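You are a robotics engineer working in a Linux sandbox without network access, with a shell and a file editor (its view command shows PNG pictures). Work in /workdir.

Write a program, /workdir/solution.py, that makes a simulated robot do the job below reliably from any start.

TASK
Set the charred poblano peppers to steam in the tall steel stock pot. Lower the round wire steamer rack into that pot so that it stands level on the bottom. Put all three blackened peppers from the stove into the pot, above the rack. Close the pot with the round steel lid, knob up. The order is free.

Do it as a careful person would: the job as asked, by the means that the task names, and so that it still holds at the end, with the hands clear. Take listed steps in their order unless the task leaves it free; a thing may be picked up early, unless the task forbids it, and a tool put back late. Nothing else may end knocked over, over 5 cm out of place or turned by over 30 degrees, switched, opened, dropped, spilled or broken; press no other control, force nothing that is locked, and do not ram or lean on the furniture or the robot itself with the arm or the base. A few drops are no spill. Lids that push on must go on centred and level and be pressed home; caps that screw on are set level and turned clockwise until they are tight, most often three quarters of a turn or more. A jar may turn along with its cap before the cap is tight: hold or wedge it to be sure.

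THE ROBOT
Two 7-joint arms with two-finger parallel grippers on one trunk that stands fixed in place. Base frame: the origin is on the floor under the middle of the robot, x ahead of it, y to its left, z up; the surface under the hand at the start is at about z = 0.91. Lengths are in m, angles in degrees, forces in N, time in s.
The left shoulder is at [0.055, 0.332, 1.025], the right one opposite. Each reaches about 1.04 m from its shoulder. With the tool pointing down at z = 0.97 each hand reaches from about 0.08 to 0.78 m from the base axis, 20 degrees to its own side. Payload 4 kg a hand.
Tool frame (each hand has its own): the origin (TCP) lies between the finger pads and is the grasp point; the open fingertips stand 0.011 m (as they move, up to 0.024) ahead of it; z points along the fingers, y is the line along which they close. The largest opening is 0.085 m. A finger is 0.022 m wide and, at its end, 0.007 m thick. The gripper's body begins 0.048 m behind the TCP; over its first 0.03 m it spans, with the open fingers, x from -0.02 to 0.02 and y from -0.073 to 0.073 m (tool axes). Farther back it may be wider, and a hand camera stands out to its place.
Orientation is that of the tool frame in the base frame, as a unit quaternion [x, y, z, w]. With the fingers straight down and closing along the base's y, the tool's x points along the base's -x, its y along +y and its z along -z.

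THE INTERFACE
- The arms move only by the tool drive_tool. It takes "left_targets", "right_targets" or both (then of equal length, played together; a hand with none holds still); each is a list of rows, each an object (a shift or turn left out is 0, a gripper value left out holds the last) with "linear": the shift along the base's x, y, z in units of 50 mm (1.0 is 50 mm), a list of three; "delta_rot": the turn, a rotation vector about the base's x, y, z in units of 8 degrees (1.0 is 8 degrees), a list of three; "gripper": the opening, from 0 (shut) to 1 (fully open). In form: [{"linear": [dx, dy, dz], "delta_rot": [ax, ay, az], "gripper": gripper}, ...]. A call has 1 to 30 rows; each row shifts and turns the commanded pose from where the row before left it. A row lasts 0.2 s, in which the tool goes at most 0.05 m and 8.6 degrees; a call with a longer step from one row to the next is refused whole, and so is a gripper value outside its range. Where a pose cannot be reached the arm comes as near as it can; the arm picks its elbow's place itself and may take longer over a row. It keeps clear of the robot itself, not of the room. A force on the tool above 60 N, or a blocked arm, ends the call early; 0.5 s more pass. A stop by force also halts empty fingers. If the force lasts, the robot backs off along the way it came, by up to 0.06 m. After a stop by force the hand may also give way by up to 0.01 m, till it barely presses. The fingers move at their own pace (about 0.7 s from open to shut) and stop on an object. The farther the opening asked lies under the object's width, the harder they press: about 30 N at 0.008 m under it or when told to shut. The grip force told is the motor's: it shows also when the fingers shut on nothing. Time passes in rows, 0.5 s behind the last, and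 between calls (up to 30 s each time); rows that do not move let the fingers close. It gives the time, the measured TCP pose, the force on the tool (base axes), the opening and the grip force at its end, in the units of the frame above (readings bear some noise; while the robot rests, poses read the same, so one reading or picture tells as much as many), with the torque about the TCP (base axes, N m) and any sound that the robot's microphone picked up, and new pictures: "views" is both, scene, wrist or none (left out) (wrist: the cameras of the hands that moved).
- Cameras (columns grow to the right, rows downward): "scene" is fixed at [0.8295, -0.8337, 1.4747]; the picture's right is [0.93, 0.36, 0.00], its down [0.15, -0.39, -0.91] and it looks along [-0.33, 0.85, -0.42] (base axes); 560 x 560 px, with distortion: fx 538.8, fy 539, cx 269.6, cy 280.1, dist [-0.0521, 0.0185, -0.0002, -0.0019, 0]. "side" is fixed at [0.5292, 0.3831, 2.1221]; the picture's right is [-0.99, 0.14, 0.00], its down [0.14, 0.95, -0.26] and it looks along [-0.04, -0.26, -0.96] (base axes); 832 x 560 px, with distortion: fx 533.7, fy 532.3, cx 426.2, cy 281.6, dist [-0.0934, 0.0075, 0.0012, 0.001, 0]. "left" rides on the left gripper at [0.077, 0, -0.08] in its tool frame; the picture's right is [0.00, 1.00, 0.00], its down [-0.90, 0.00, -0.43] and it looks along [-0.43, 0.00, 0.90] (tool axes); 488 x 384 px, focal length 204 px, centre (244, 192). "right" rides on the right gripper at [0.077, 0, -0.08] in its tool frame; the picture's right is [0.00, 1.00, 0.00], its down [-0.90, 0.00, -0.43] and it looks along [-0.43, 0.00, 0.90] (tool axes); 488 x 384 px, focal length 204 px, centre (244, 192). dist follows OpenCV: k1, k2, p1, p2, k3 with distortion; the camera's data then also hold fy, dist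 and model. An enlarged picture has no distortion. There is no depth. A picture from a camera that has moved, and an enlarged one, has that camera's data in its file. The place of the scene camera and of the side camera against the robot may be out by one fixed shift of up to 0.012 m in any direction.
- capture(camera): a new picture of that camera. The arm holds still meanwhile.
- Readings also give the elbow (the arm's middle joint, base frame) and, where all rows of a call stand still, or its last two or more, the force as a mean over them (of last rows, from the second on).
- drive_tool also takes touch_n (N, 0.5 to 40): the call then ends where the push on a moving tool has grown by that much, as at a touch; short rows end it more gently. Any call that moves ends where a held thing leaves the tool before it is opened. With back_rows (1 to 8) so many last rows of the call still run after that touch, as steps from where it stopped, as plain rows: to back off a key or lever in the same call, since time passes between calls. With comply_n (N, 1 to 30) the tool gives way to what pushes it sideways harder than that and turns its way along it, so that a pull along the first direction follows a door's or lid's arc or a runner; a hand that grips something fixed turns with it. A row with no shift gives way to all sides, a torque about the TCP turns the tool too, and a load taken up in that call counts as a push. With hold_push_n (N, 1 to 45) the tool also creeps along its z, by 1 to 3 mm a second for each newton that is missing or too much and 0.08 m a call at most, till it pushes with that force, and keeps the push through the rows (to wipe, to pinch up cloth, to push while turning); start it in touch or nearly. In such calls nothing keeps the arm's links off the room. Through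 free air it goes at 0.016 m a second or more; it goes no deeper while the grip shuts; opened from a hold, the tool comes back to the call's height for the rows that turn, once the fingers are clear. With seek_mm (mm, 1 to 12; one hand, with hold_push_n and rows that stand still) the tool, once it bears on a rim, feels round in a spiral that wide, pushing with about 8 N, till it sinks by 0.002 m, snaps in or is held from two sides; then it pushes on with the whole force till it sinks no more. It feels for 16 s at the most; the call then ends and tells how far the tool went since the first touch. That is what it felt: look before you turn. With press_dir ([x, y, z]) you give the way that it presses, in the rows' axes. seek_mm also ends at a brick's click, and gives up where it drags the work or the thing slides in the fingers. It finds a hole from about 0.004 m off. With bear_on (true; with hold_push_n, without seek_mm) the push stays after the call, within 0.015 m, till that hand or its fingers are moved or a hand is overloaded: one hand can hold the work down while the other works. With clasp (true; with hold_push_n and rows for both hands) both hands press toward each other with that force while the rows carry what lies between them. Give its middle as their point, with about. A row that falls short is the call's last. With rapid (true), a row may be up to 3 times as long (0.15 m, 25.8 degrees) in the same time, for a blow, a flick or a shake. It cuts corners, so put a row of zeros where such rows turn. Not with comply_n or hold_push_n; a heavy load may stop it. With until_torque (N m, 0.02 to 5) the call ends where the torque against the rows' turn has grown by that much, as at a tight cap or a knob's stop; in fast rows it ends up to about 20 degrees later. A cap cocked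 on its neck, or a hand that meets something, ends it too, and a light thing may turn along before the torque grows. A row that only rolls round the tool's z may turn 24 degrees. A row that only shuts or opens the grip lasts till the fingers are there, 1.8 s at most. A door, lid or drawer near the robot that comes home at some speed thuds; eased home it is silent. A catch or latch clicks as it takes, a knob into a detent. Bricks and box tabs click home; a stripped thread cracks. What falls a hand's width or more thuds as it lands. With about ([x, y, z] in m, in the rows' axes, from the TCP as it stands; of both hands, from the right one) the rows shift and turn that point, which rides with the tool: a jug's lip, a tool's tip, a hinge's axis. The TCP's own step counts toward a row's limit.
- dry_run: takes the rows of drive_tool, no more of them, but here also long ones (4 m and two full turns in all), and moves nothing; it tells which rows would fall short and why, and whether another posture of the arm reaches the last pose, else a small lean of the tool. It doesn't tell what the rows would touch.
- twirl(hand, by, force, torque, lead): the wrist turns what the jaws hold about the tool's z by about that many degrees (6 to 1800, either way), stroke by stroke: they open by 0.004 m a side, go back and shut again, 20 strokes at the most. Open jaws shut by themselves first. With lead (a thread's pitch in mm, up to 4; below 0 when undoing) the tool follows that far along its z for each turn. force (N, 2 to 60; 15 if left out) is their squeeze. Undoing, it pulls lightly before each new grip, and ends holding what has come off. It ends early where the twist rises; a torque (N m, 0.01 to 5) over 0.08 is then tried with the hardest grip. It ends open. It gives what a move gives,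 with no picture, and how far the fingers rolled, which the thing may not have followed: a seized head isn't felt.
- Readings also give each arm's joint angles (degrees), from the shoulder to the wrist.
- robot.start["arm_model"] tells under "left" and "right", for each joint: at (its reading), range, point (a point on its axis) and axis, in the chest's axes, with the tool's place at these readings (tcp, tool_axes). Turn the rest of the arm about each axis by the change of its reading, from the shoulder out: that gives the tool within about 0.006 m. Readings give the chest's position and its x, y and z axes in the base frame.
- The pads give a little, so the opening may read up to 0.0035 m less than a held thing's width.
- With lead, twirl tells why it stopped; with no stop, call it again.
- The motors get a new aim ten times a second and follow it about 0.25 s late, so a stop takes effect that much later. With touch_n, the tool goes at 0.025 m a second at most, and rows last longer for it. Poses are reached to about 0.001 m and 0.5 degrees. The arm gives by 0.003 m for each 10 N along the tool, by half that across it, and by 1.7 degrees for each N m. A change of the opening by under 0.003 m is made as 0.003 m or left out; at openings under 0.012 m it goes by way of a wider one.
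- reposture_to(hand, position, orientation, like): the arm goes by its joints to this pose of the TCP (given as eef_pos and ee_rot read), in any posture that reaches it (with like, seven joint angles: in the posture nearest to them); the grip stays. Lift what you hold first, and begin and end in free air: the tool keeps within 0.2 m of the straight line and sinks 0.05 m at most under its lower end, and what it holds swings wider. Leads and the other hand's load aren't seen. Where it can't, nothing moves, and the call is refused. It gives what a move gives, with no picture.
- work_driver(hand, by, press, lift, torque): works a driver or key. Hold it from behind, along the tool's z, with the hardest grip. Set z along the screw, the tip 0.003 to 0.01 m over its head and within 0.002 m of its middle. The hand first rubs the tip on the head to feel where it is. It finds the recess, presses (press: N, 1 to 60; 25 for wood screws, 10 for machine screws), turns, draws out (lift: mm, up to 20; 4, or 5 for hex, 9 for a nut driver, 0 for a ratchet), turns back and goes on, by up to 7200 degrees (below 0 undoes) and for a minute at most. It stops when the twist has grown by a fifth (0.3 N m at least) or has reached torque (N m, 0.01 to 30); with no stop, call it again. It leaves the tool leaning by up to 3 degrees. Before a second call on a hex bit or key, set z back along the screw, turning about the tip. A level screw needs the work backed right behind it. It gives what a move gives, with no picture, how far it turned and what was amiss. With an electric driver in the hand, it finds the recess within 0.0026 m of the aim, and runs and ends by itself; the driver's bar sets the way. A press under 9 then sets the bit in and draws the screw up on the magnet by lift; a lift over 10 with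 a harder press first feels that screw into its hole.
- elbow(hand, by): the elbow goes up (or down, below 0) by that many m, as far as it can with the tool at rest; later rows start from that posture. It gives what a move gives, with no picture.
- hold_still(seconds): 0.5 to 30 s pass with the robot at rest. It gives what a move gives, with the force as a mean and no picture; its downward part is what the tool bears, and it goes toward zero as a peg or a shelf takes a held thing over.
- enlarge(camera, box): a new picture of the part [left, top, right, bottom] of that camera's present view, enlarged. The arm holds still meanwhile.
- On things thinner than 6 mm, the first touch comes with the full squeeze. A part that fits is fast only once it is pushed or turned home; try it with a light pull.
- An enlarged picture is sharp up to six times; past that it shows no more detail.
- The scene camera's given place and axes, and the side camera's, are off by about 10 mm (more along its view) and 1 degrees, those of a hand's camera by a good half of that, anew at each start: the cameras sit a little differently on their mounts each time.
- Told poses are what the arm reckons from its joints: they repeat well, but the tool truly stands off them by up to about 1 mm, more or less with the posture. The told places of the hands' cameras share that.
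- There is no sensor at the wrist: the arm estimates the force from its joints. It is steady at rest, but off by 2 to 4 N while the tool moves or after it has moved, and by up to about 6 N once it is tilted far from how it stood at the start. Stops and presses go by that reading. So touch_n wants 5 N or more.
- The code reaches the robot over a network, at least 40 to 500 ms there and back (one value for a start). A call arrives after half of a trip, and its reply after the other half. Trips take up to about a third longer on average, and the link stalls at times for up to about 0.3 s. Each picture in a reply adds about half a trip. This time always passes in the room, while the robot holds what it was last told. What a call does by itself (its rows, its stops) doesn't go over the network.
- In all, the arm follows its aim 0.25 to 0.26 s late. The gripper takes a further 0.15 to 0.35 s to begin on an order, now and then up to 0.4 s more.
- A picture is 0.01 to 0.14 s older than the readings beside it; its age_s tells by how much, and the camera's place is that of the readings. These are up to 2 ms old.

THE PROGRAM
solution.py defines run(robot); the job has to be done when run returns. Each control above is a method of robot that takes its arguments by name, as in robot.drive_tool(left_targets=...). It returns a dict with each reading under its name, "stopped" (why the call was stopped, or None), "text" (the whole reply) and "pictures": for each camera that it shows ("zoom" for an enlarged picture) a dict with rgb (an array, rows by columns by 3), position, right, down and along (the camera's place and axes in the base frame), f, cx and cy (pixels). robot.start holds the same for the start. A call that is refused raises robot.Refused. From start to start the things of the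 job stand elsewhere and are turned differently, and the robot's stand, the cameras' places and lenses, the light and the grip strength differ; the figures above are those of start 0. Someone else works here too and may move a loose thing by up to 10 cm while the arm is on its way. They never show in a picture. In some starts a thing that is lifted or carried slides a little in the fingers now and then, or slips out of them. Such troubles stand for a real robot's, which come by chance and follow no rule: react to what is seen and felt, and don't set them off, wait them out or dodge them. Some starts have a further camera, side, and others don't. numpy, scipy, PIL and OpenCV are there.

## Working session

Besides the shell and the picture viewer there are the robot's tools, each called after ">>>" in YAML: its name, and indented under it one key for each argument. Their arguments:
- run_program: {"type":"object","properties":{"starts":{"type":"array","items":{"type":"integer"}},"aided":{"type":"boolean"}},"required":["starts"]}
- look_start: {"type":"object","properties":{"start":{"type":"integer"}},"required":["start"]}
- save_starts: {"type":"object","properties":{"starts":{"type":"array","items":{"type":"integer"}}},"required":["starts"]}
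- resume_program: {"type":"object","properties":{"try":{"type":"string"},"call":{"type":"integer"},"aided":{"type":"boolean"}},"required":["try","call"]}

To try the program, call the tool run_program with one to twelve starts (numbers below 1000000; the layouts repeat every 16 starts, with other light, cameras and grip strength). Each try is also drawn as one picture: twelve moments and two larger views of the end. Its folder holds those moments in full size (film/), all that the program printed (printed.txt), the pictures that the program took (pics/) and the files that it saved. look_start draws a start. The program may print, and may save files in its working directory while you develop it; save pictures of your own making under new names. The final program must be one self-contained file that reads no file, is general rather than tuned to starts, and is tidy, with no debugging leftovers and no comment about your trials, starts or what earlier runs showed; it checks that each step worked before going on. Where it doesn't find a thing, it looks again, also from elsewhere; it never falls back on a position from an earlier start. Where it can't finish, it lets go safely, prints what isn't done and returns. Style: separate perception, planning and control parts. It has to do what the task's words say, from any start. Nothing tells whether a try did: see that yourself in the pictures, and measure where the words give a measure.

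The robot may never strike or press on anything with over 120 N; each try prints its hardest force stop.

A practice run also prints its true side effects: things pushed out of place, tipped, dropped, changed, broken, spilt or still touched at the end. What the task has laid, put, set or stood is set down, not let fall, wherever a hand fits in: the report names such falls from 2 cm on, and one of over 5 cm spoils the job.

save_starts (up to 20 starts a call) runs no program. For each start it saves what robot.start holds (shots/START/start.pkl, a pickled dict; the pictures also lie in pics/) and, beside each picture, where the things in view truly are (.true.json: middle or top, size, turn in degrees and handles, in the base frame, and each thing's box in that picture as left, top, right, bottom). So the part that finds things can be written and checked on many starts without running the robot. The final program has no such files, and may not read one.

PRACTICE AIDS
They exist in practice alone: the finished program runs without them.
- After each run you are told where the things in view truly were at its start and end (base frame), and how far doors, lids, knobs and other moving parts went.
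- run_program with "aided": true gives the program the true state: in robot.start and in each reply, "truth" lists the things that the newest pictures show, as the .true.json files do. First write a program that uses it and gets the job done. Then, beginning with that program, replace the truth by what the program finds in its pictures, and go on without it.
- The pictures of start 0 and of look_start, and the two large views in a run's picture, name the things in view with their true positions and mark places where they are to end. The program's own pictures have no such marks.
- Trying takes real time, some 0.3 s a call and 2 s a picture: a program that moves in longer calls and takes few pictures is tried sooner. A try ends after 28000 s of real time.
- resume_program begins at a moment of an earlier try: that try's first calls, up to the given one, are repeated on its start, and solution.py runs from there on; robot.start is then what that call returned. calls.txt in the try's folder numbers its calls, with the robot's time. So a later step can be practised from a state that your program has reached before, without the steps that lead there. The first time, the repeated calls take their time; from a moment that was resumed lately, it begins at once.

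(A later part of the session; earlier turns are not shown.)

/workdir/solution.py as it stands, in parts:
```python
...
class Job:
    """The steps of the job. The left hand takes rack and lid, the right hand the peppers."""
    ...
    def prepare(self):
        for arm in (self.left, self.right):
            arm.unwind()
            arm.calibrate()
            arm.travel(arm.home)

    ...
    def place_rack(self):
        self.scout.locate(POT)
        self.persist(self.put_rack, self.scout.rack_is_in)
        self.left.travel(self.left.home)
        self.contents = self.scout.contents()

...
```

>>> run_program:
  starts: [100,101,102,103,104,105,106,107,108,109,110,111]

```text
start 100: the program ran to its end; ended at 544 s after 308 calls; force stops 0; side effects: none; picture: runs/021_start100/film.png
truly, at the start (base frame, m): steamer rack middle [0.716, 0.31, 0.931], turned -108.0 degrees; tamale pot top [0.55, 0.02, 0.917], turned 0.0 degrees; charred poblano pepper middle [0.601, -0.297, 0.968], turned 70.0 degrees; tamale pot middle [0.55, 0.02, 1.008], turned 0.0 degrees; charred poblano pepper middle [0.663, -0.265, 0.964], turned 73.0 degrees; charred poblano pepper middle [0.635, -0.384, 0.972], turned -144.0 degrees; tamale pot lid middle [0.436, 0.372, 0.942], turned -85.0 degrees; left rear burner knob middle [0.364, -0.305, 0.832], turned to 128.0 degrees (shut 0.0, open 170.0); burner cap middle [0.6, -0.325, 0.93], turned -90.0 degrees; left front burner knob middle [0.364, -0.195, 0.832], turned to 128.0 degrees (shut 0.0, open 170.0); oven dial middle [0.364, -0.5, 0.832], turned to 0.0 degrees (shut 0.0, open 270.0); burner grate middle [0.715, -0.325, 0.93], turned -90.0 degrees; tongs middle [0.457, 0.722, 0.927], turned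 0.0 degrees
truly, at the end (base frame, m): steamer rack middle [0.549, 0.015, 0.936], turned 150.0 degrees; tamale pot top [0.55, 0.02, 0.917], turned 0.0 degrees; charred poblano pepper middle [0.544, -0.031, 0.973], turned 72.0 degrees; tamale pot middle [0.55, 0.02, 1.008], turned 0.0 degrees; charred poblano pepper middle [0.515, 0.049, 0.975], turned -7.0 degrees; charred poblano pepper middle [0.582, 0.034, 0.992], turned 157.0 degrees; tamale pot lid middle [0.55, 0.02, 1.126], turned -123.0 degrees; burner cap middle [0.6, -0.325, 0.93], turned -90.0 degrees; left rear burner knob middle [0.364, -0.305, 0.832], turned to 128.0 degrees (shut 0.0, open 170.0); burner grate middle [0.715, -0.325, 0.93], turned -90.0 degrees; tongs middle [0.457, 0.722, 0.927], turned 0.0 degrees; burner cap middle [0.6, -0.675, 0.93], turned -90.0 degrees; left front burner knob middle [0.364, -0.195, 0.832], turned to 128.0 degrees (shut 0.0, open 170.0)
truly, parts that move: left rear burner knob turns from 0 (shut) to 170 (open) degrees: 128 at the start, 128 to 128 on the way, 128 at the end; left front burner knob turns from 0 (shut) to 170 (open) degrees: 128 at the start, 128 to 128 on the way, 128 at the end; oven dial turns from 0 (shut) to 270 (open) degrees: 0 at the start, 0 to 0 on the way, 0 at the end; top drawer slides from 0 (shut) to 475 (open) mm: 0 at the start, 0 to 0 on the way, 0 at the end; dial turns from 0 (shut) to 355 (open) degrees: 0 at the start, 0 to 0 on the way, 0 at the end
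The peppers lie on the rack in the pot, and the lid is on.

start 101: the program ran to its end; ended at 515 s after 325 calls; force stops 0; side effects: none; picture: runs/021_start101/film.png
truly, at the start (base frame, m): steamer rack middle [0.83, 0.27, 0.931], turned -90.0 degrees; tamale pot top [0.514, 0.054, 0.917], turned -14.0 degrees; charred poblano pepper middle [0.651, -0.247, 0.968], turned 70.0 degrees; tamale pot middle [0.514, 0.054, 1.008], turned -14.0 degrees; charred poblano pepper middle [0.713, -0.215, 0.964], turned 73.0 degrees; charred poblano pepper middle [0.685, -0.334, 0.972], turned -144.0 degrees; tamale pot lid middle [0.547, 0.422, 0.942], turned 176.0 degrees; left rear burner knob middle [0.414, -0.255, 0.832], turned to 128.0 degrees (shut 0.0, open 170.0); oven dial middle [0.414, -0.45, 0.832], turned to 0.0 degrees (shut 0.0, open 270.0); burner cap middle [0.65, -0.275, 0.93], turned -90.0 degrees; left front burner knob middle [0.414, -0.145, 0.832], turned to 128.0 degrees (shut 0.0, open 170.0); right rear burner knob middle [0.414, -0.645, 0.832], turned to 128.0 degrees (shut 0.0, open 170.0); burner grate middle [0.765, -0.275, 0.93], turned -90.0 degrees; burner cap middle [0.65, -0.625, 0.93], turned -90.0 degrees
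truly, at the end (base frame, m): steamer rack middle [0.514, 0.055, 0.936], turned -31.0 degrees; tamale pot top [0.514, 0.054, 0.917], turned -14.0 degrees; charred poblano pepper middle [0.517, 0.005, 0.973], turned 73.0 degrees; tamale pot middle [0.514, 0.054, 1.008], turned -14.0 degrees; charred poblano pepper middle [0.475, 0.063, 0.974], turned 16.0 degrees; charred poblano pepper middle [0.541, 0.071, 0.994], turned 158.0 degrees; tamale pot lid middle [0.514, 0.054, 1.126], turned 135.0 degrees; oven dial middle [0.414, -0.45, 0.832], turned to 0.0 degrees (shut 0.0, open 270.0); burner cap middle [0.65, -0.275, 0.93], turned -90.0 degrees; left rear burner knob middle [0.414, -0.255, 0.832], turned to 128.0 degrees (shut 0.0, open 170.0); burner cap middle [0.65, -0.625, 0.93], turned -90.0 degrees; right rear burner knob middle [0.414, -0.645, 0.832], turned to 128.0 degrees (shut 0.0, open 170.0)
truly, parts that move: left rear burner knob turns from 0 (shut) to 170 (open) degrees: 128 at the start, 128 to 128 on the way, 128 at the end; oven dial turns from 0 (shut) to 270 (open) degrees: 0 at the start, 0 to 0 on the way, 0 at the end; left front burner knob turns from 0 (shut) to 170 (open) degrees: 128 at the start, 128 to 128 on the way, 128 at the end; right rear burner knob turns from 0 (shut) to 170 (open) degrees: 128 at the start, 128 to 128 on the way, 128 at the end; top drawer slides from 0 (shut) to 475 (open) mm: 0 at the start, 0 to 0 on the way, 0 at the end; dial turns from 0 (shut) to 355 (open) degrees: 0 at the start, 0 to 0 on the way, 0 at the end; second drawer slides from 0 (shut) to 475 (open) mm: 0 at the start, 0 to 0 on the way, 0 at the end
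The peppers lie on the rack in the pot, and the lid is on.

start 102: the program ran to its end; ended at 498 s after 322 calls; force stops 0; side effects: none; picture: runs/021_start102/film.png
truly, at the start (base frame, m): steamer rack middle [0.747, 0.311, 0.931], turned 169.0 degrees; tamale pot top [0.586, -0.034, 0.917], turned -153.0 degrees; charred poblano pepper middle [0.601, -0.347, 0.968], turned 70.0 degrees; tamale pot middle [0.586, -0.034, 1.008], turned -153.0 degrees; charred poblano pepper middle [0.663, -0.315, 0.964], turned 73.0 degrees; charred poblano pepper middle [0.635, -0.434, 0.972], turned -144.0 degrees; tamale pot lid middle [0.439, 0.296, 0.942], turned 5.0 degrees; left rear burner knob middle [0.364, -0.355, 0.832], turned to 128.0 degrees (shut 0.0, open 170.0); burner cap middle [0.6, -0.375, 0.93], turned -90.0 degrees; left front burner knob middle [0.364, -0.245, 0.832], turned to 128.0 degrees (shut 0.0, open 170.0); oven dial middle [0.364, -0.55, 0.832], turned to 0.0 degrees (shut 0.0, open 270.0); burner grate middle [0.715, -0.375, 0.93], turned -90.0 degrees; tongs middle [0.457, 0.672, 0.927], turned 0.0 degrees
truly, at the end (base frame, m): steamer rack middle [0.585, -0.033, 0.936], turned 145.0 degrees; tamale pot top [0.586, -0.034, 0.917], turned -153.0 degrees; charred poblano pepper middle [0.577, -0.083, 0.973], turned 61.0 degrees; tamale pot middle [0.586, -0.034, 1.008], turned -153.0 degrees; charred poblano pepper middle [0.554, -0.019, 0.974], turned 7.0 degrees; charred poblano pepper middle [0.612, -0.016, 0.995], turned 157.0 degrees; tamale pot lid middle [0.587, -0.033, 1.127], turned -24.0 degrees; burner cap middle [0.6, -0.375, 0.93], turned -90.0 degrees; left rear burner knob middle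 [0.364, -0.355, 0.832], turned to 128.0 degrees (shut 0.0, open 170.0); tongs middle [0.457, 0.672, 0.927], turned 0.0 degrees; burner grate middle [0.715, -0.375, 0.93], turned -90.0 degrees; oven dial middle [0.364, -0.55, 0.832], turned to 0.0 degrees (shut 0.0, open 270.0); left front burner knob middle [0.364, -0.245, 0.832], turned to 128.0 degrees (shut 0.0, open 170.0)
truly, parts that move: left rear burner knob turns from 0 (shut) to 170 (open) degrees: 128 at the start, 128 to 128 on the way, 128 at the end; left front burner knob turns from 0 (shut) to 170 (open) degrees: 128 at the start, 128 to 128 on the way, 128 at the end; oven dial turns from 0 (shut) to 270 (open) degrees: 0 at the start, 0 to 0 on the way, 0 at the end; dial turns from 0 (shut) to 355 (open) degrees: 0 at the start, 0 to 0 on the way, 0 at the end; top drawer slides from 0 (shut) to 475 (open) mm: 0 at the start, 0 to 0 on the way, 0 at the end; kitchen scale tare button slides from 0 (shut) to 2 (open) mm: -0 at the start, -0 to -0 on the way, -0 at the end; second drawer slides from 0 (shut) to 475 (open) mm: 0 at the start, 0 to 0 on the way, 0 at the end
The peppers lie on the rack in the pot, and the lid is on.

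start 103: the program ran to its end; ended at 520 s after 312 calls; force stops 0; side effects: none; picture: runs/021_start103/film.png
truly, at the start (base frame, m): steamer rack middle [0.73, 0.22, 0.931], turned -90.0 degrees; tamale pot top [0.5, 0.02, 0.917], turned 0.0 degrees; charred poblano pepper middle [0.551, -0.297, 0.968], turned 70.0 degrees; tamale pot middle [0.5, 0.02, 1.008], turned 0.0 degrees; charred poblano pepper middle [0.613, -0.265, 0.964], turned 73.0 degrees; charred poblano pepper middle [0.585, -0.384, 0.972], turned -144.0 degrees; tamale pot lid middle [0.438, 0.35, 0.942], turned -84.0 degrees; burner cap middle [0.55, -0.325, 0.93], turned -90.0 degrees; left rear burner knob middle [0.314, -0.305, 0.832], turned to 128.0 degrees (shut 0.0, open 170.0); left front burner knob middle [0.314, -0.195, 0.832], turned to 128.0 degrees (shut 0.0, open 170.0); oven dial middle [0.314, -0.5, 0.832], turned to 0.0 degrees (shut 0.0, open 270.0); burner grate middle [0.665, -0.325, 0.93], turned -90.0 degrees; burner cap middle [0.55, -0.675, 0.93], turned -90.0 degrees; tongs middle [0.407, 0.722, 0.927], turned 0.0 degrees; top drawer middle [0.528, 0.115, 0.78], slid to 0.0 (shut 0.0, open 0.475); spoon rest middle [0.703, -0.508, 0.924], turned -1.0 degrees
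truly, at the end (base frame, m): steamer rack middle [0.503, 0.019, 0.936], turned -35.0 degrees; tamale pot top [0.5, 0.02, 0.917], turned 0.0 degrees; charred poblano pepper middle [0.452, 0.009, 0.973], turned 45.0 degrees; tamale pot middle [0.5, 0.02, 1.008], turned 0.0 degrees; charred poblano pepper middle [0.536, 0.005, 0.974], turned 101.0 degrees; charred poblano pepper middle [0.517, 0.05, 1.001], turned -180.0 degrees; tamale pot lid middle [0.5, 0.02, 1.126], turned -122.0 degrees; burner cap middle [0.55, -0.325, 0.93], turned -90.0 degrees; burner grate middle [0.665, -0.325, 0.93], turned -90.0 degrees; oven dial middle [0.314, -0.5, 0.832], turned to 0.0 degrees (shut 0.0, open 270.0); left rear burner knob middle [0.314, -0.305, 0.832], turned to 128.0 degrees (shut 0.0, open 170.0); burner cap middle [0.55, -0.675, 0.93], turned -90.0 degrees; tongs middle [0.407, 0.722, 0.927], turned 0.0 degrees; spoon rest middle [0.703, -0.508, 0.924], turned -1.0 degrees; left front burner knob middle [0.314, -0.195, 0.832], turned to 128.0 degrees (shut 0.0, open 170.0)
truly, parts that move: left rear burner knob turns from 0 (shut) to 170 (open) degrees: 128 at the start, 128 to 128 on the way, 128 at the end; left front burner knob turns from 0 (shut) to 170 (open) degrees: 128 at the start, 128 to 128 on the way, 128 at the end; oven dial turns from 0 (shut) to 270 (open) degrees: 0 at the start, 0 to 0 on the way, 0 at the end; top drawer slides from 0 (shut) to 475 (open) mm: 0 at the start, 0 to 0 on the way, 0 at the end; dial turns from 0 (shut) to 355 (open) degrees: 0 at the start, 0 to 0 on the way, 0 at the end; second drawer slides from 0 (shut) to 475 (open) mm: 0 at the start, 0 to 0 on the way, 0 at the end
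The peppers lie on the rack in the pot, and the lid is on.

start 104: the program ran to its end; ended at 541 s after 316 calls; force stops 0; side effects: none; picture: runs/021_start104/film.png
truly, at the start (base frame, m): steamer rack middle [0.831, 0.185, 0.931], turned 179.0 degrees; tamale pot top [0.551, -0.031, 0.918], turned -179.0 degrees; charred poblano pepper middle [0.651, -0.297, 0.968], turned 70.0 degrees; tamale pot middle [0.551, -0.03, 1.009], turned -179.0 degrees; charred poblano pepper middle [0.713, -0.265, 0.964], turned 73.0 degrees; charred poblano pepper middle [0.685, -0.384, 0.972], turned -144.0 degrees; tamale pot lid middle [0.543, 0.345, 0.942], turned -154.0 degrees; left rear burner knob middle [0.414, -0.305, 0.832], turned to 128.0 degrees (shut 0.0, open 170.0); left front burner knob middle [0.414, -0.195, 0.832], turned to 128.0 degrees (shut 0.0, open 170.0); burner cap middle [0.65, -0.325, 0.93], turned -90.0 degrees; oven dial middle [0.414, -0.5, 0.832], turned to 0.0 degrees (shut 0.0, open 270.0); burner grate middle [0.765, -0.325, 0.93], turned -90.0 degrees
truly, at the end (base frame, m): steamer rack middle [0.55, -0.03, 0.937], turned 144.0 degrees; tamale pot top [0.551, -0.031, 0.918], turned -179.0 degrees; charred poblano pepper middle [0.567, -0.071, 0.974], turned 90.0 degrees; tamale pot middle [0.551, -0.03, 1.009], turned -179.0 degrees; charred poblano pepper middle [0.514, -0.033, 0.975], turned 40.0 degrees; charred poblano pepper middle [0.578, -0.005, 0.994], turned 174.0 degrees; tamale pot lid middle [0.551, -0.031, 1.127], turned 169.0 degrees; burner cap middle [0.65, -0.325, 0.93], turned -90.0 degrees; left rear burner knob middle [0.414, -0.305, 0.832], turned to 128.0 degrees (shut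 0.0, open 170.0); left front burner knob middle [0.414, -0.195, 0.832], turned to 128.0 degrees (shut 0.0, open 170.0); burner grate middle [0.765, -0.325, 0.93], turned -90.0 degrees; burner cap middle [0.65, -0.675, 0.93], turned -90.0 degrees
truly, parts that move: left rear burner knob turns from 0 (shut) to 170 (open) degrees: 128 at the start, 128 to 128 on the way, 128 at the end; left front burner knob turns from 0 (shut) to 170 (open) degrees: 128 at the start, 128 to 128 on the way, 128 at the end; oven dial turns from 0 (shut) to 270 (open) degrees: 0 at the start, 0 to 0 on the way, 0 at the end; top drawer slides from 0 (shut) to 475 (open) mm: 0 at the start, 0 to 0 on the way, 0 at the end; dial turns from 0 (shut) to 355 (open) degrees: 0 at the start, 0 to 0 on the way, 0 at the end
The peppers lie on the rack in the pot, and the lid is on.

start 105: the program ran to its end; ended at 637 s after 338 calls; force stops 0; side effects: none; picture: runs/021_start105/film.png
truly, at the start (base frame, m): steamer rack middle [0.78, 0.17, 0.931], turned -90.0 degrees; tamale pot top [0.55, -0.03, 0.917], turned 0.0 degrees; charred poblano pepper middle [0.601, -0.347, 0.968], turned 70.0 degrees; tamale pot middle [0.55, -0.03, 1.008], turned 0.0 degrees; charred poblano pepper middle [0.663, -0.315, 0.964], turned 73.0 degrees; charred poblano pepper middle [0.635, -0.434, 0.972], turned -144.0 degrees; tamale pot lid middle [0.472, 0.3, 0.942], turned -62.0 degrees; left rear burner knob middle [0.364, -0.355, 0.832], turned to 128.0 degrees (shut 0.0, open 170.0); burner cap middle [0.6, -0.375, 0.93], turned -90.0 degrees; left front burner knob middle [0.364, -0.245, 0.832], turned to 128.0 degrees (shut 0.0, open 170.0); oven dial middle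 [0.364, -0.55, 0.832], turned to 0.0 degrees (shut 0.0, open 270.0); burner grate middle [0.715, -0.375, 0.93], turned -90.0 degrees; tongs middle [0.457, 0.672, 0.927], turned 0.0 degrees
truly, at the end (base frame, m): steamer rack middle [0.548, -0.032, 0.936], turned -36.0 degrees; tamale pot top [0.55, -0.03, 0.917], turned 0.0 degrees; charred poblano pepper middle [0.503, -0.05, 0.973], turned 6.0 degrees; tamale pot middle [0.55, -0.03, 1.008], turned 0.0 degrees; charred poblano pepper middle [0.541, 0.016, 0.974], turned -54.0 degrees; charred poblano pepper middle [0.587, -0.047, 0.986], turned -117.0 degrees; tamale pot lid middle [0.549, -0.029, 1.126], turned -95.0 degrees; burner cap middle [0.6, -0.375, 0.93], turned -90.0 degrees; left rear burner knob middle [0.364, -0.355, 0.832], turned to 128.0 degrees (shut 0.0, open 170.0); tongs middle [0.457, 0.672, 0.927], turned 0.0 degrees; burner grate middle [0.715, -0.375, 0.93], turned -90.0 degrees; left front burner knob middle [0.364, -0.245, 0.832], turned to 128.0 degrees (shut 0.0, open 170.0)
truly, parts that move: left rear burner knob turns from 0 (shut) to 170 (open) degrees: 128 at the start, 128 to 128 on the way, 128 at the end; left front burner knob turns from 0 (shut) to 170 (open) degrees: 128 at the start, 128 to 128 on the way, 128 at the end; oven dial turns from 0 (shut) to 270 (open) degrees: 0 at the start, 0 to 0 on the way, 0 at the end; dial turns from 0 (shut) to 355 (open) degrees: 0 at the start, 0 to 0 on the way, 0 at the end
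The peppers lie on the rack in the pot, and the lid is on.

start 106: the program ran to its end; ended at 587 s after 333 calls; force stops 0; side effects: none; picture: runs/021_start106/film.png
truly, at the start (base frame, m): steamer rack middle [0.767, 0.232, 0.931], turned 86.0 degrees; tamale pot top [0.55, -0.03, 0.917], turned 0.0 degrees; charred poblano pepper middle [0.601, -0.347, 0.968], turned 70.0 degrees; tamale pot middle [0.55, -0.03, 1.008], turned 0.0 degrees; charred poblano pepper middle [0.663, -0.315, 0.964], turned 73.0 degrees; charred poblano pepper middle [0.635, -0.434, 0.972], turned -144.0 degrees; tamale pot lid middle [0.462, 0.343, 0.942], turned -5.0 degrees; left rear burner knob middle [0.364, -0.355, 0.832], turned to 128.0 degrees (shut 0.0, open 170.0); burner cap middle [0.6, -0.375, 0.93], turned -90.0 degrees; left front burner knob middle [0.364, -0.245, 0.832], turned to 128.0 degrees (shut 0.0, open 170.0); oven dial middle [0.364, -0.55, 0.832], turned to 0.0 degrees (shut 0.0, open 270.0); burner grate middle [0.715, -0.375, 0.93], turned -90.0 degrees; tongs middle [0.457, 0.672, 0.927], turned 0.0 degrees
truly, at the end (base frame, m): steamer rack middle [0.549, -0.029, 0.936], turned 144.0 degrees; tamale pot top [0.55, -0.03, 0.917], turned 0.0 degrees; charred poblano pepper middle [0.503, -0.031, 0.973], turned -6.0 degrees; tamale pot middle [0.55, -0.03, 1.008], turned 0.0 degrees; charred poblano pepper middle [0.596, -0.03, 0.974], turned 139.0 degrees; charred poblano pepper middle [0.561, 0.008, 0.999], turned -136.0 degrees; tamale pot lid middle [0.55, -0.031, 1.126], turned -43.0 degrees; burner cap middle [0.6, -0.375, 0.93], turned -90.0 degrees; left rear burner knob middle [0.364, -0.355, 0.832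], turned to 128.0 degrees (shut 0.0, open 170.0); tongs middle [0.457, 0.672, 0.927], turned 0.0 degrees; oven dial middle [0.364, -0.55, 0.832], turned to 0.0 degrees (shut 0.0, open 270.0); burner grate middle [0.715, -0.375, 0.93], turned -90.0 degrees; left front burner knob middle [0.364, -0.245, 0.832], turned to 128.0 degrees (shut 0.0, open 170.0)
truly, parts that move: left rear burner knob turns from 0 (shut) to 170 (open) degrees: 128 at the start, 128 to 128 on the way, 128 at the end; left front burner knob turns from 0 (shut) to 170 (open) degrees: 128 at the start, 128 to 128 on the way, 128 at the end; oven dial turns from 0 (shut) to 270 (open) degrees: 0 at the start, 0 to 0 on the way, 0 at the end; dial turns from 0 (shut) to 355 (open) degrees: 0 at the start, 0 to 0 on the way, 0 at the end; top drawer slides from 0 (shut) to 475 (open) mm: 0 at the start, 0 to 0 on the way, 0 at the end; second drawer slides from 0 (shut) to 475 (open) mm: 0 at the start, 0 to 0 on the way, 0 at the end
The peppers lie on the rack in the pot, and the lid is on.

start 107: the program ran to its end; ended at 631 s after 325 calls; force stops 0; side effects: none; picture: runs/021_start107/film.png
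truly, at the start (base frame, m): steamer rack middle [0.83, 0.27, 0.931], turned -90.0 degrees; tamale pot top [0.494, 0.052, 0.917], turned 87.0 degrees; charred poblano pepper middle [0.651, -0.247, 0.968], turned 70.0 degrees; tamale pot middle [0.494, 0.052, 1.008], turned 87.0 degrees; charred poblano pepper middle [0.713, -0.215, 0.964], turned 73.0 degrees; charred poblano pepper middle [0.685, -0.334, 0.972], turned -144.0 degrees; tamale pot lid middle [0.499, 0.411, 0.942], turned -15.0 degrees; left rear burner knob middle [0.414, -0.255, 0.832], turned to 128.0 degrees (shut 0.0, open 170.0); oven dial middle [0.414, -0.45, 0.832], turned to 0.0 degrees (shut 0.0, open 270.0); burner cap middle [0.65, -0.275, 0.93], turned -90.0 degrees; left front burner knob middle [0.414, -0.145, 0.832], turned to 128.0 degrees (shut 0.0, open 170.0); right rear burner knob middle [0.414, -0.645, 0.832], turned to 128.0 degrees (shut 0.0, open 170.0); burner grate middle [0.765, -0.275, 0.93], turned -90.0 degrees; burner cap middle [0.65, -0.625, 0.93], turned -90.0 degrees
truly, at the end (base frame, m): steamer rack middle [0.568, 0.097, 0.936], turned -24.0 degrees; tamale pot top [0.569, 0.097, 0.917], turned 88.0 degrees; charred poblano pepper middle [0.61, 0.067, 0.973], turned 151.0 degrees; tamale pot middle [0.569, 0.097, 1.008], turned 88.0 degrees; charred poblano pepper middle [0.533, 0.122, 0.974], turned -86.0 degrees; charred poblano pepper middle [0.551, 0.096, 1.009], turned -163.0 degrees; tamale pot lid middle [0.57, 0.096, 1.126], turned -50.0 degrees; oven dial middle [0.414, -0.45, 0.832], turned to 0.0 degrees (shut 0.0, open 270.0); burner cap middle [0.65, -0.275, 0.93], turned -90.0 degrees; left rear burner knob middle [0.414, -0.255, 0.832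], turned to 128.0 degrees (shut 0.0, open 170.0); burner cap middle [0.65, -0.625, 0.93], turned -90.0 degrees; right rear burner knob middle [0.414, -0.645, 0.832], turned to 128.0 degrees (shut 0.0, open 170.0)
truly, parts that move: left rear burner knob turns from 0 (shut) to 170 (open) degrees: 128 at the start, 128 to 128 on the way, 128 at the end; oven dial turns from 0 (shut) to 270 (open) degrees: 0 at the start, 0 to 0 on the way, 0 at the end; left front burner knob turns from 0 (shut) to 170 (open) degrees: 128 at the start, 128 to 128 on the way, 128 at the end; right rear burner knob turns from 0 (shut) to 170 (open) degrees: 128 at the start, 128 to 128 on the way, 128 at the end; top drawer slides from 0 (shut) to 475 (open) mm: 0 at the start, 0 to 0 on the way, 0 at the end; dial turns from 0 (shut) to 355 (open) degrees: 0 at the start, 0 to 0 on the way, 0 at the end
The peppers lie on the rack in the pot, and the lid is on.

start 108: the program ran to its end; ended at 560 s after 315 calls; force stops 0; side effects: none; picture: runs/021_start108/film.png
truly, at the start (base frame, m): steamer rack middle [0.759, 0.347, 0.931], turned -87.0 degrees; tamale pot top [0.728, 0.011, 0.917], turned -13.0 degrees; charred poblano pepper middle [0.601, -0.297, 0.968], turned 70.0 degrees; tamale pot middle [0.728, 0.011, 1.008], turned -13.0 degrees; charred poblano pepper middle [0.663, -0.265, 0.964], turned 73.0 degrees; charred poblano pepper middle [0.635, -0.384, 0.972], turned -144.0 degrees; tamale pot lid middle [0.45, 0.317, 0.942], turned 1.0 degrees; left rear burner knob middle [0.364, -0.305, 0.832], turned to 128.0 degrees (shut 0.0, open 170.0); burner cap middle [0.6, -0.325, 0.93], turned -90.0 degrees; left front burner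 knob middle [0.364, -0.195, 0.832], turned to 128.0 degrees (shut 0.0, open 170.0); oven dial middle [0.364, -0.5, 0.832], turned to 0.0 degrees (shut 0.0, open 270.0); burner grate middle [0.715, -0.325, 0.93], turned -90.0 degrees; tongs middle [0.457, 0.722, 0.927], turned 0.0 degrees
truly, at the end (base frame, m): steamer rack middle [0.726, 0.012, 0.936], turned -36.0 degrees; tamale pot top [0.728, 0.011, 0.917], turned -13.0 degrees; charred poblano pepper middle [0.731, 0.068, 0.973], turned -74.0 degrees; tamale pot middle [0.728, 0.011, 1.008], turned -13.0 degrees; charred poblano pepper middle [0.764, -0.034, 0.974], turned -11.0 degrees; charred poblano pepper middle [0.715, 0.026, 1.009], turned -61.0 degrees; tamale pot lid middle [0.729, 0.011, 1.126], turned -23.0 degrees; burner cap middle [0.6, -0.325, 0.93], turned -90.0 degrees; left rear burner knob middle [0.364, -0.305, 0.832], turned to 128.0 degrees (shut 0.0, open 170.0); burner grate middle [0.715, -0.325, 0.93], turned -90.0 degrees; burner cap middle [0.6, -0.675, 0.93], turned -90.0 degrees; tongs middle [0.457, 0.722, 0.927], turned 0.0 degrees; left front burner knob middle [0.364, -0.195, 0.832], turned to 128.0 degrees (shut 0.0, open 170.0)
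truly, parts that move: left rear burner knob turns from 0 (shut) to 170 (open) degrees: 128 at the start, 128 to 128 on the way, 128 at the end; left front burner knob turns from 0 (shut) to 170 (open) degrees: 128 at the start, 128 to 128 on the way, 128 at the end; oven dial turns from 0 (shut) to 270 (open) degrees: 0 at the start, 0 to 0 on the way, 0 at the end; top drawer slides from 0 (shut) to 475 (open) mm: 0 at the start, 0 to 0 on the way, 0 at the end; dial turns from 0 (shut) to 355 (open) degrees: 0 at the start, 0 to 0 on the way, 0 at the end; kitchen scale tare button slides from 0 (shut) to 2 (open) mm: -0 at the start, -0 to -0 on the way, -0 at the end; second drawer slides from 0 (shut) to 475 (open) mm: 0 at the start, 0 to 0 on the way, 0 at the end
The peppers lie on the rack in the pot, and the lid is on.

start 109: the program ran to its end; ended at 488 s after 312 calls; force stops 0; side effects: none; picture: runs/021_start109/film.png
truly, at the start (base frame, m): steamer rack middle [0.712, 0.274, 0.931], turned 174.0 degrees; tamale pot top [0.5, 0.02, 0.917], turned 0.0 degrees; charred poblano pepper middle [0.551, -0.297, 0.968], turned 70.0 degrees; tamale pot middle [0.5, 0.02, 1.008], turned 0.0 degrees; charred poblano pepper middle [0.613, -0.265, 0.964], turned 73.0 degrees; charred poblano pepper middle [0.585, -0.384, 0.972], turned -144.0 degrees; tamale pot lid middle [0.403, 0.324, 0.942], turned -98.0 degrees; burner cap middle [0.55, -0.325, 0.93], turned -90.0 degrees; left rear burner knob middle [0.314, -0.305, 0.832], turned to 128.0 degrees (shut 0.0, open 170.0); left front burner knob middle [0.314, -0.195, 0.832], turned to 128.0 degrees (shut 0.0, open 170.0); oven dial middle [0.314, -0.5, 0.832], turned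 to 0.0 degrees (shut 0.0, open 270.0); burner grate middle [0.665, -0.325, 0.93], turned -90.0 degrees; burner cap middle [0.55, -0.675, 0.93], turned -90.0 degrees; tongs middle [0.407, 0.722, 0.927], turned 0.0 degrees; top drawer middle [0.528, 0.115, 0.78], slid to 0.0 (shut 0.0, open 0.475); spoon rest middle [0.703, -0.508, 0.924], turned -1.0 degrees
truly, at the end (base frame, m): steamer rack middle [0.497, 0.02, 0.936], turned 145.0 degrees; tamale pot top [0.5, 0.02, 0.917], turned 0.0 degrees; charred poblano pepper middle [0.447, 0.01, 0.973], turned 13.0 degrees; tamale pot middle [0.5, 0.02, 1.008], turned 0.0 degrees; charred poblano pepper middle [0.545, -0.005, 0.974], turned 114.0 degrees; charred poblano pepper middle [0.489, 0.061, 0.987], turned -172.0 degrees; tamale pot lid middle [0.501, 0.02, 1.126], turned -133.0 degrees; burner cap middle [0.55, -0.325, 0.93], turned -90.0 degrees; burner grate middle [0.665, -0.325, 0.93], turned -90.0 degrees; oven dial middle [0.314, -0.5, 0.832], turned to 0.0 degrees (shut 0.0, open 270.0); left rear burner knob middle [0.314, -0.305, 0.832], turned to 128.0 degrees (shut 0.0, open 170.0); burner cap middle [0.55, -0.675, 0.93], turned -90.0 degrees; tongs middle [0.407, 0.722, 0.927], turned 0.0 degrees; spoon rest middle [0.703, -0.508, 0.924], turned -1.0 degrees; left front burner knob middle [0.314, -0.195, 0.832], turned to 128.0 degrees (shut 0.0, open 170.0); raw poblano pepper middle [0.705, 0.639, 0.942], turned -170.0 degrees
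truly, parts that move: left rear burner knob turns from 0 (shut) to 170 (open) degrees: 128 at the start, 128 to 128 on the way, 128 at the end; left front burner knob turns from 0 (shut) to 170 (open) degrees: 128 at the start, 128 to 128 on the way, 128 at the end; oven dial turns from 0 (shut) to 270 (open) degrees: 0 at the start, 0 to 0 on the way, 0 at the end; top drawer slides from 0 (shut) to 475 (open) mm: 0 at the start, 0 to 0 on the way, 0 at the end; dial turns from 0 (shut) to 355 (open) degrees: 0 at the start, 0 to 0 on the way, 0 at the end
The peppers lie on the rack in the pot, and the lid is on.

start 110: the program ran to its end; ended at 546 s after 327 calls; force stops 0; side effects: none; picture: runs/021_start110/film.png
truly, at the start (base frame, m): steamer rack middle [0.828, 0.136, 0.931], turned 102.0 degrees; tamale pot top [0.528, 0.028, 0.918], turned 176.0 degrees; charred poblano pepper middle [0.651, -0.247, 0.968], turned 70.0 degrees; tamale pot middle [0.528, 0.029, 1.008], turned 176.0 degrees; charred poblano pepper middle [0.713, -0.215, 0.964], turned 73.0 degrees; charred poblano pepper middle [0.685, -0.334, 0.972], turned -144.0 degrees; tamale pot lid middle [0.506, 0.427, 0.942], turned -174.0 degrees; left rear burner knob middle [0.414, -0.255, 0.832], turned to 128.0 degrees (shut 0.0, open 170.0); oven dial middle [0.414, -0.45, 0.832], turned to 0.0 degrees (shut 0.0, open 270.0); burner cap middle [0.65, -0.275, 0.93], turned -90.0 degrees; left front burner knob middle [0.414, -0.145, 0.832], turned to 128.0 degrees (shut 0.0, open 170.0); right rear burner knob middle [0.414, -0.645, 0.832], turned to 128.0 degrees (shut 0.0, open 170.0); burner grate middle [0.765, -0.275, 0.93], turned -90.0 degrees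; burner cap middle [0.65, -0.625, 0.93], turned -90.0 degrees
truly, at the end (base frame, m): steamer rack middle [0.526, 0.03, 0.937], turned 147.0 degrees; tamale pot top [0.528, 0.028, 0.918], turned 176.0 degrees; charred poblano pepper middle [0.538, -0.019, 0.974], turned 87.0 degrees; tamale pot middle [0.528, 0.029, 1.008], turned 176.0 degrees; charred poblano pepper middle [0.487, 0.032, 0.975], turned 26.0 degrees; charred poblano pepper middle [0.548, 0.055, 0.994], turned 164.0 degrees; tamale pot lid middle [0.527, 0.028, 1.127], turned 142.0 degrees; oven dial middle [0.414, -0.45, 0.832], turned to 0.0 degrees (shut 0.0, open 270.0); burner cap middle [0.65, -0.275, 0.93], turned -90.0 degrees; left rear burner knob middle [0.414, -0.255, 0.832], turned to 128.0 degrees (shut 0.0, open 170.0); burner cap middle [0.65, -0.625, 0.93], turned -90.0 degrees; right rear burner knob middle [0.414, -0.645, 0.832], turned to 128.0 degrees (shut 0.0, open 170.0)
truly, parts that move: left rear burner knob turns from 0 (shut) to 170 (open) degrees: 128 at the start, 128 to 128 on the way, 128 at the end; oven dial turns from 0 (shut) to 270 (open) degrees: 0 at the start, 0 to 0 on the way, 0 at the end; left front burner knob turns from 0 (shut) to 170 (open) degrees: 128 at the start, 128 to 128 on the way, 128 at the end; right rear burner knob turns from 0 (shut) to 170 (open) degrees: 128 at the start, 128 to 128 on the way, 128 at the end; top drawer slides from 0 (shut) to 475 (open) mm: 0 at the start, 0 to 0 on the way, 0 at the end; dial turns from 0 (shut) to 355 (open) degrees: 0 at the start, 0 to 0 on the way, 0 at the end; second drawer slides from 0 (shut) to 475 (open) mm: 0 at the start, 0 to 0 on the way, 0 at the end
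The peppers lie on the rack in the pot, and the lid is on.

start 111: the program ran to its end; ended at 503 s after 326 calls; force stops 0; side effects: none; picture: runs/021_start111/film.png
truly, at the start (base frame, m): steamer rack middle [0.73, 0.17, 0.931], turned -90.0 degrees; tamale pot top [0.5, -0.03, 0.917], turned 0.0 degrees; charred poblano pepper middle [0.551, -0.347, 0.968], turned 70.0 degrees; tamale pot middle [0.5, -0.03, 1.008], turned 0.0 degrees; charred poblano pepper middle [0.613, -0.315, 0.964], turned 73.0 degrees; charred poblano pepper middle [0.585, -0.434, 0.972], turned -144.0 degrees; tamale pot lid middle [0.412, 0.285, 0.942], turned 130.0 degrees; burner cap middle [0.55, -0.375, 0.93], turned -90.0 degrees; left rear burner knob middle [0.314, -0.355, 0.832], turned to 128.0 degrees (shut 0.0, open 170.0); left front burner knob middle [0.314, -0.245, 0.832], turned to 128.0 degrees (shut 0.0, open 170.0); burner grate middle [0.665, -0.375, 0.93], turned -90.0 degrees; oven dial middle [0.314, -0.55, 0.832], turned to 0.0 degrees (shut 0.0, open 270.0); tongs middle [0.407, 0.672, 0.927], turned 0.0 degrees
truly, at the end (base frame, m): steamer rack middle [0.499, -0.029, 0.936], turned -39.0 degrees; tamale pot top [0.5, -0.03, 0.917], turned 0.0 degrees; charred poblano pepper middle [0.458, -0.028, 0.973], turned 26.0 degrees; tamale pot middle [0.5, -0.03, 1.008], turned 0.0 degrees; charred poblano pepper middle [0.525, -0.066, 0.974], turned 81.0 degrees; charred poblano pepper middle [0.536, -0.005, 0.993], turned -105.0 degrees; tamale pot lid middle [0.5, -0.03, 1.126], turned 97.0 degrees; burner cap middle [0.55, -0.375, 0.93], turned -90.0 degrees; burner grate middle [0.665, -0.375, 0.93], turned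 -90.0 degrees; tongs middle [0.407, 0.672, 0.927], turned 0.0 degrees; left rear burner knob middle [0.314, -0.355, 0.832], turned to 128.0 degrees (shut 0.0, open 170.0); left front burner knob middle [0.314, -0.245, 0.832], turned to 128.0 degrees (shut 0.0, open 170.0); raw poblano pepper middle [0.705, 0.589, 0.942], turned -170.0 degrees; burner cap middle [0.55, -0.725, 0.93], turned -90.0 degrees; raw poblano pepper middle [0.689, 0.642, 0.941], turned 11.0 degrees; dinner plate middle [0.695, 0.615, 0.924], turned -90.0 degrees
truly, parts that move: left rear burner knob turns from 0 (shut) to 170 (open) degrees: 128 at the start, 128 to 128 on the way, 128 at the end; left front burner knob turns from 0 (shut) to 170 (open) degrees: 128 at the start, 128 to 128 on the way, 128 at the end; oven dial turns from 0 (shut) to 270 (open) degrees: 0 at the start, 0 to 0 on the way, 0 at the end; dial turns from 0 (shut) to 355 (open) degrees: 0 at the start, 0 to 0 on the way, 0 at the end
The peppers lie on the rack in the pot, and the lid is on.
```

View /workdir/runs/021_start107/film.png

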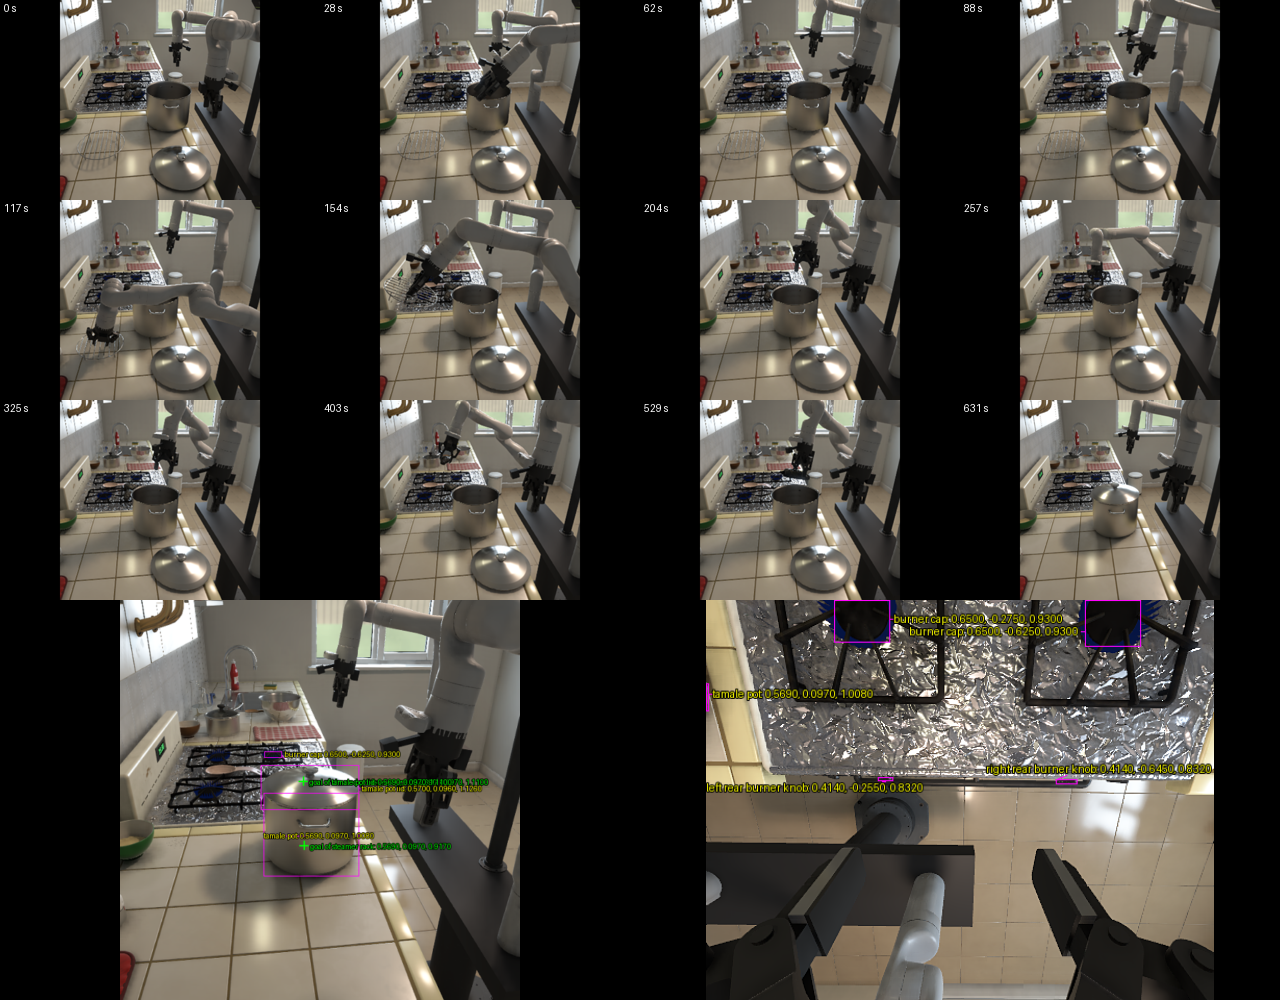

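```bash
cd /workdir/runs/021_start107; ls pics | grep png | tr '\n' ' ' | cut -c1-1500; echo; grep -n "capture\|enlarge" calls.txt | head -70 | awk '{printf "%s %s %s; ", $1,$2,$4}'; cat pics/$(ls pics | grep json | sed -n 20p)
```

```text
000_left.png 000_right.png 000_scene.png 000_side.png 005_left.png 008_left.png 010_left.png 013_left.png 015_left.png 018_left.png 026_right.png 029_right.png 031_right.png 034_right.png 036_right.png 039_right.png 043_left.png 045_left.png 048_left.png 050_left.png 053_zoom.png 056_zoom.png 062_left.png 075_zoom.png 080_left.png 086_left.png 089_left.png 101_zoom.png 102_zoom.png 106_zoom.png 108_zoom.png 110_zoom.png 113_zoom.png 115_zoom.png 117_zoom.png 119_zoom.png 121_zoom.png 124_zoom.png 126_zoom.png 128_zoom.png 130_zoom.png 132_zoom.png 134_zoom.png 136_zoom.png 139_zoom.png 141_zoom.png 143_zoom.png 145_zoom.png 147_zoom.png 150_zoom.png 152_zoom.png 157_right.png 174_right.png 186_zoom.png 188_zoom.png 191_zoom.png 193_zoom.png 195_zoom.png 197_zoom.png 199_zoom.png 201_zoom.png 203_zoom.png 206_zoom.png 208_zoom.png 210_zoom.png 212_zoom.png 214_zoom.png 216_zoom.png 221_right.png 247_right.png 260_zoom.png 262_zoom.png 264_zoom.png 266_zoom.png 268_zoom.png 270_zoom.png 272_zoom.png 274_zoom.png 276_zoom.png 278_zoom.png 280_zoom.png 282_zoom.png 284_zoom.png 287_zoom.png 289_zoom.png 293_right.png 317_right.png 328_zoom.png 330_zoom.png 333_zoom.png 335_zoom.png 337_zoom.png 339_zoom.png 341_zoom.png 343_zoom.png 346_zoom.png 348_zoom.png 353_left.png 359_left.png 360_zoom.png 370_zoom.png 

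4:4 13.4 capture; 6:6 17.5 capture; 8:8 22.4 capture; 10:10 24.7 capture; 12:12 27.6 capture; 14:14 32.6 capture; 19:19 50.8 capture; 21:21 54.8 capture; 23:23 58.8 capture; 25:25 61.8 capture; 27:27 64.7 capture; 29:29 69.8 capture; 32:32 76.1 capture; 34:34 79.1 capture; 36:36 82.1 capture; 38:38 84.7 capture; 40:40 88.4 enlarge; 42:42 94.7 enlarge; 46:46 110.5 capture; 56:56 133.2 enlarge; 60:60 143.7 capture; 65:65 160.2 capture; 67:67 164.7 capture; 77:77 190.2 enlarge; 78:78 190.8 enlarge; 81:81 199.3 enlarge; 83:83 200.9 enlarge; 85:85 203.2 enlarge; 87:87 204.7 enlarge; 89:89 206.1 enlarge; 91:91 207.7 enlarge; 93:93 209.2 enlarge; 95:95 210.6 enlarge; 97:97 216.4 enlarge; 99:99 218.2 enlarge; 101:101 220.6 enlarge; 103:103 222.2 enlarge; 105:105 223.9 enlarge; 107:107 225.5 enlarge; 109:109 227.5 enlarge; 111:111 230.9 enlarge; 113:113 232.5 enlarge; 115:115 234.1 enlarge; 117:117 236.0 enlarge; 119:119 237.6 enlarge; 121:121 240.0 enlarge; 123:123 241.7 enlarge; 127:127 257.7 capture; 142:142 291.1 capture; 153:153 323.9 enlarge; 155:155 325.4 enlarge; 157:157 327.5 enlarge; 159:159 328.9 enlarge; 161:161 330.5 enlarge; 163:163 332.0 enlarge; 165:165 333.4 enlarge; 167:167 335.1 enlarge; 169:169 340.7 enlarge; 171:171 343.2 enlarge; 173:173 345.5 enlarge; 175:175 347.1 enlarge; 177:177 348.7 enlarge; 179:179 350.3 enlarge; 181:181 351.9 enlarge; 185:185 367.2 capture; 209:209 414.2 capture; 220:220 447.9 enlarge; 222:222 449.5 enlarge; 224:224 450.8 enlarge; 226:226 452.3 enlarge; {"position": [0.5006, 0.0293, 1.3099], "right": [-0.5587, -0.8294, -0.0032], "down": [-0.8145, 0.5478, 0.1909], "along": [-0.1567, 0.1093, -0.9816], "f": 203.9, "cx": 244.0, "cy": 192.0, "age_s": 0.095}
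```

```bash
cd /workdir/dev; cat > short.py <<'E'

def run(robot):
    job=Job(robot);job.prepare();job.place_rack()
E
cat parts/*.py short.py rec.py > ../solution.py
```

```text
(no output)
```

>>> run_program:
  starts: [107]
  aided: true

```text
start 107: the program ran to its end; ended at 199 s after 93 calls; force stops 0; side effects: none; picture: runs/022_start107/film.png
truly, at the start (base frame, m): steamer rack middle [0.83, 0.27, 0.931], turned -90.0 degrees; tamale pot top [0.494, 0.052, 0.917], turned 87.0 degrees; charred poblano pepper middle [0.651, -0.247, 0.968], turned 70.0 degrees; tamale pot middle [0.494, 0.052, 1.008], turned 87.0 degrees; charred poblano pepper middle [0.713, -0.215, 0.964], turned 73.0 degrees; charred poblano pepper middle [0.685, -0.334, 0.972], turned -144.0 degrees; tamale pot lid middle [0.499, 0.411, 0.942], turned -15.0 degrees; left rear burner knob middle [0.414, -0.255, 0.832], turned to 128.0 degrees (shut 0.0, open 170.0); oven dial middle [0.414, -0.45, 0.832], turned to 0.0 degrees (shut 0.0, open 270.0); burner cap middle [0.65, -0.275, 0.93], turned -90.0 degrees; left front burner knob middle [0.414, -0.145, 0.832], turned to 128.0 degrees (shut 0.0, open 170.0); right rear burner knob middle [0.414, -0.645, 0.832], turned to 128.0 degrees (shut 0.0, open 170.0); burner grate middle [0.765, -0.275, 0.93], turned -90.0 degrees; burner cap middle [0.65, -0.625, 0.93], turned -90.0 degrees
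truly, at the end (base frame, m): steamer rack middle [0.494, 0.051, 0.936], turned -32.0 degrees; tamale pot top [0.494, 0.052, 0.917], turned 87.0 degrees; charred poblano pepper middle [0.651, -0.247, 0.968], turned 70.0 degrees; tamale pot middle [0.494, 0.052, 1.008], turned 87.0 degrees; charred poblano pepper middle [0.713, -0.215, 0.964], turned 73.0 degrees; charred poblano pepper middle [0.685, -0.334, 0.972], turned -144.0 degrees; tamale pot lid middle [0.499, 0.411, 0.942], turned -15.0 degrees; left front burner knob middle [0.414, -0.145, 0.832], turned to 128.0 degrees (shut 0.0, open 170.0); burner cap middle [0.65, -0.275, 0.93], turned -90.0 degrees
truly, parts that move: left rear burner knob turns from 0 (shut) to 170 (open) degrees: 128 at the start, 128 to 128 on the way, 128 at the end; oven dial turns from 0 (shut) to 270 (open) degrees: 0 at the start, 0 to 0 on the way, 0 at the end; left front burner knob turns from 0 (shut) to 170 (open) degrees: 128 at the start, 128 to 128 on the way, 128 at the end; right rear burner knob turns from 0 (shut) to 170 (open) degrees: 128 at the start, 128 to 128 on the way, 128 at the end; top drawer slides from 0 (shut) to 475 (open) mm: 0 at the start, 0 to 0 on the way, 0 at the end; dial turns from 0 (shut) to 355 (open) degrees: 0 at the start, 0 to 0 on the way, 0 at the end
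```

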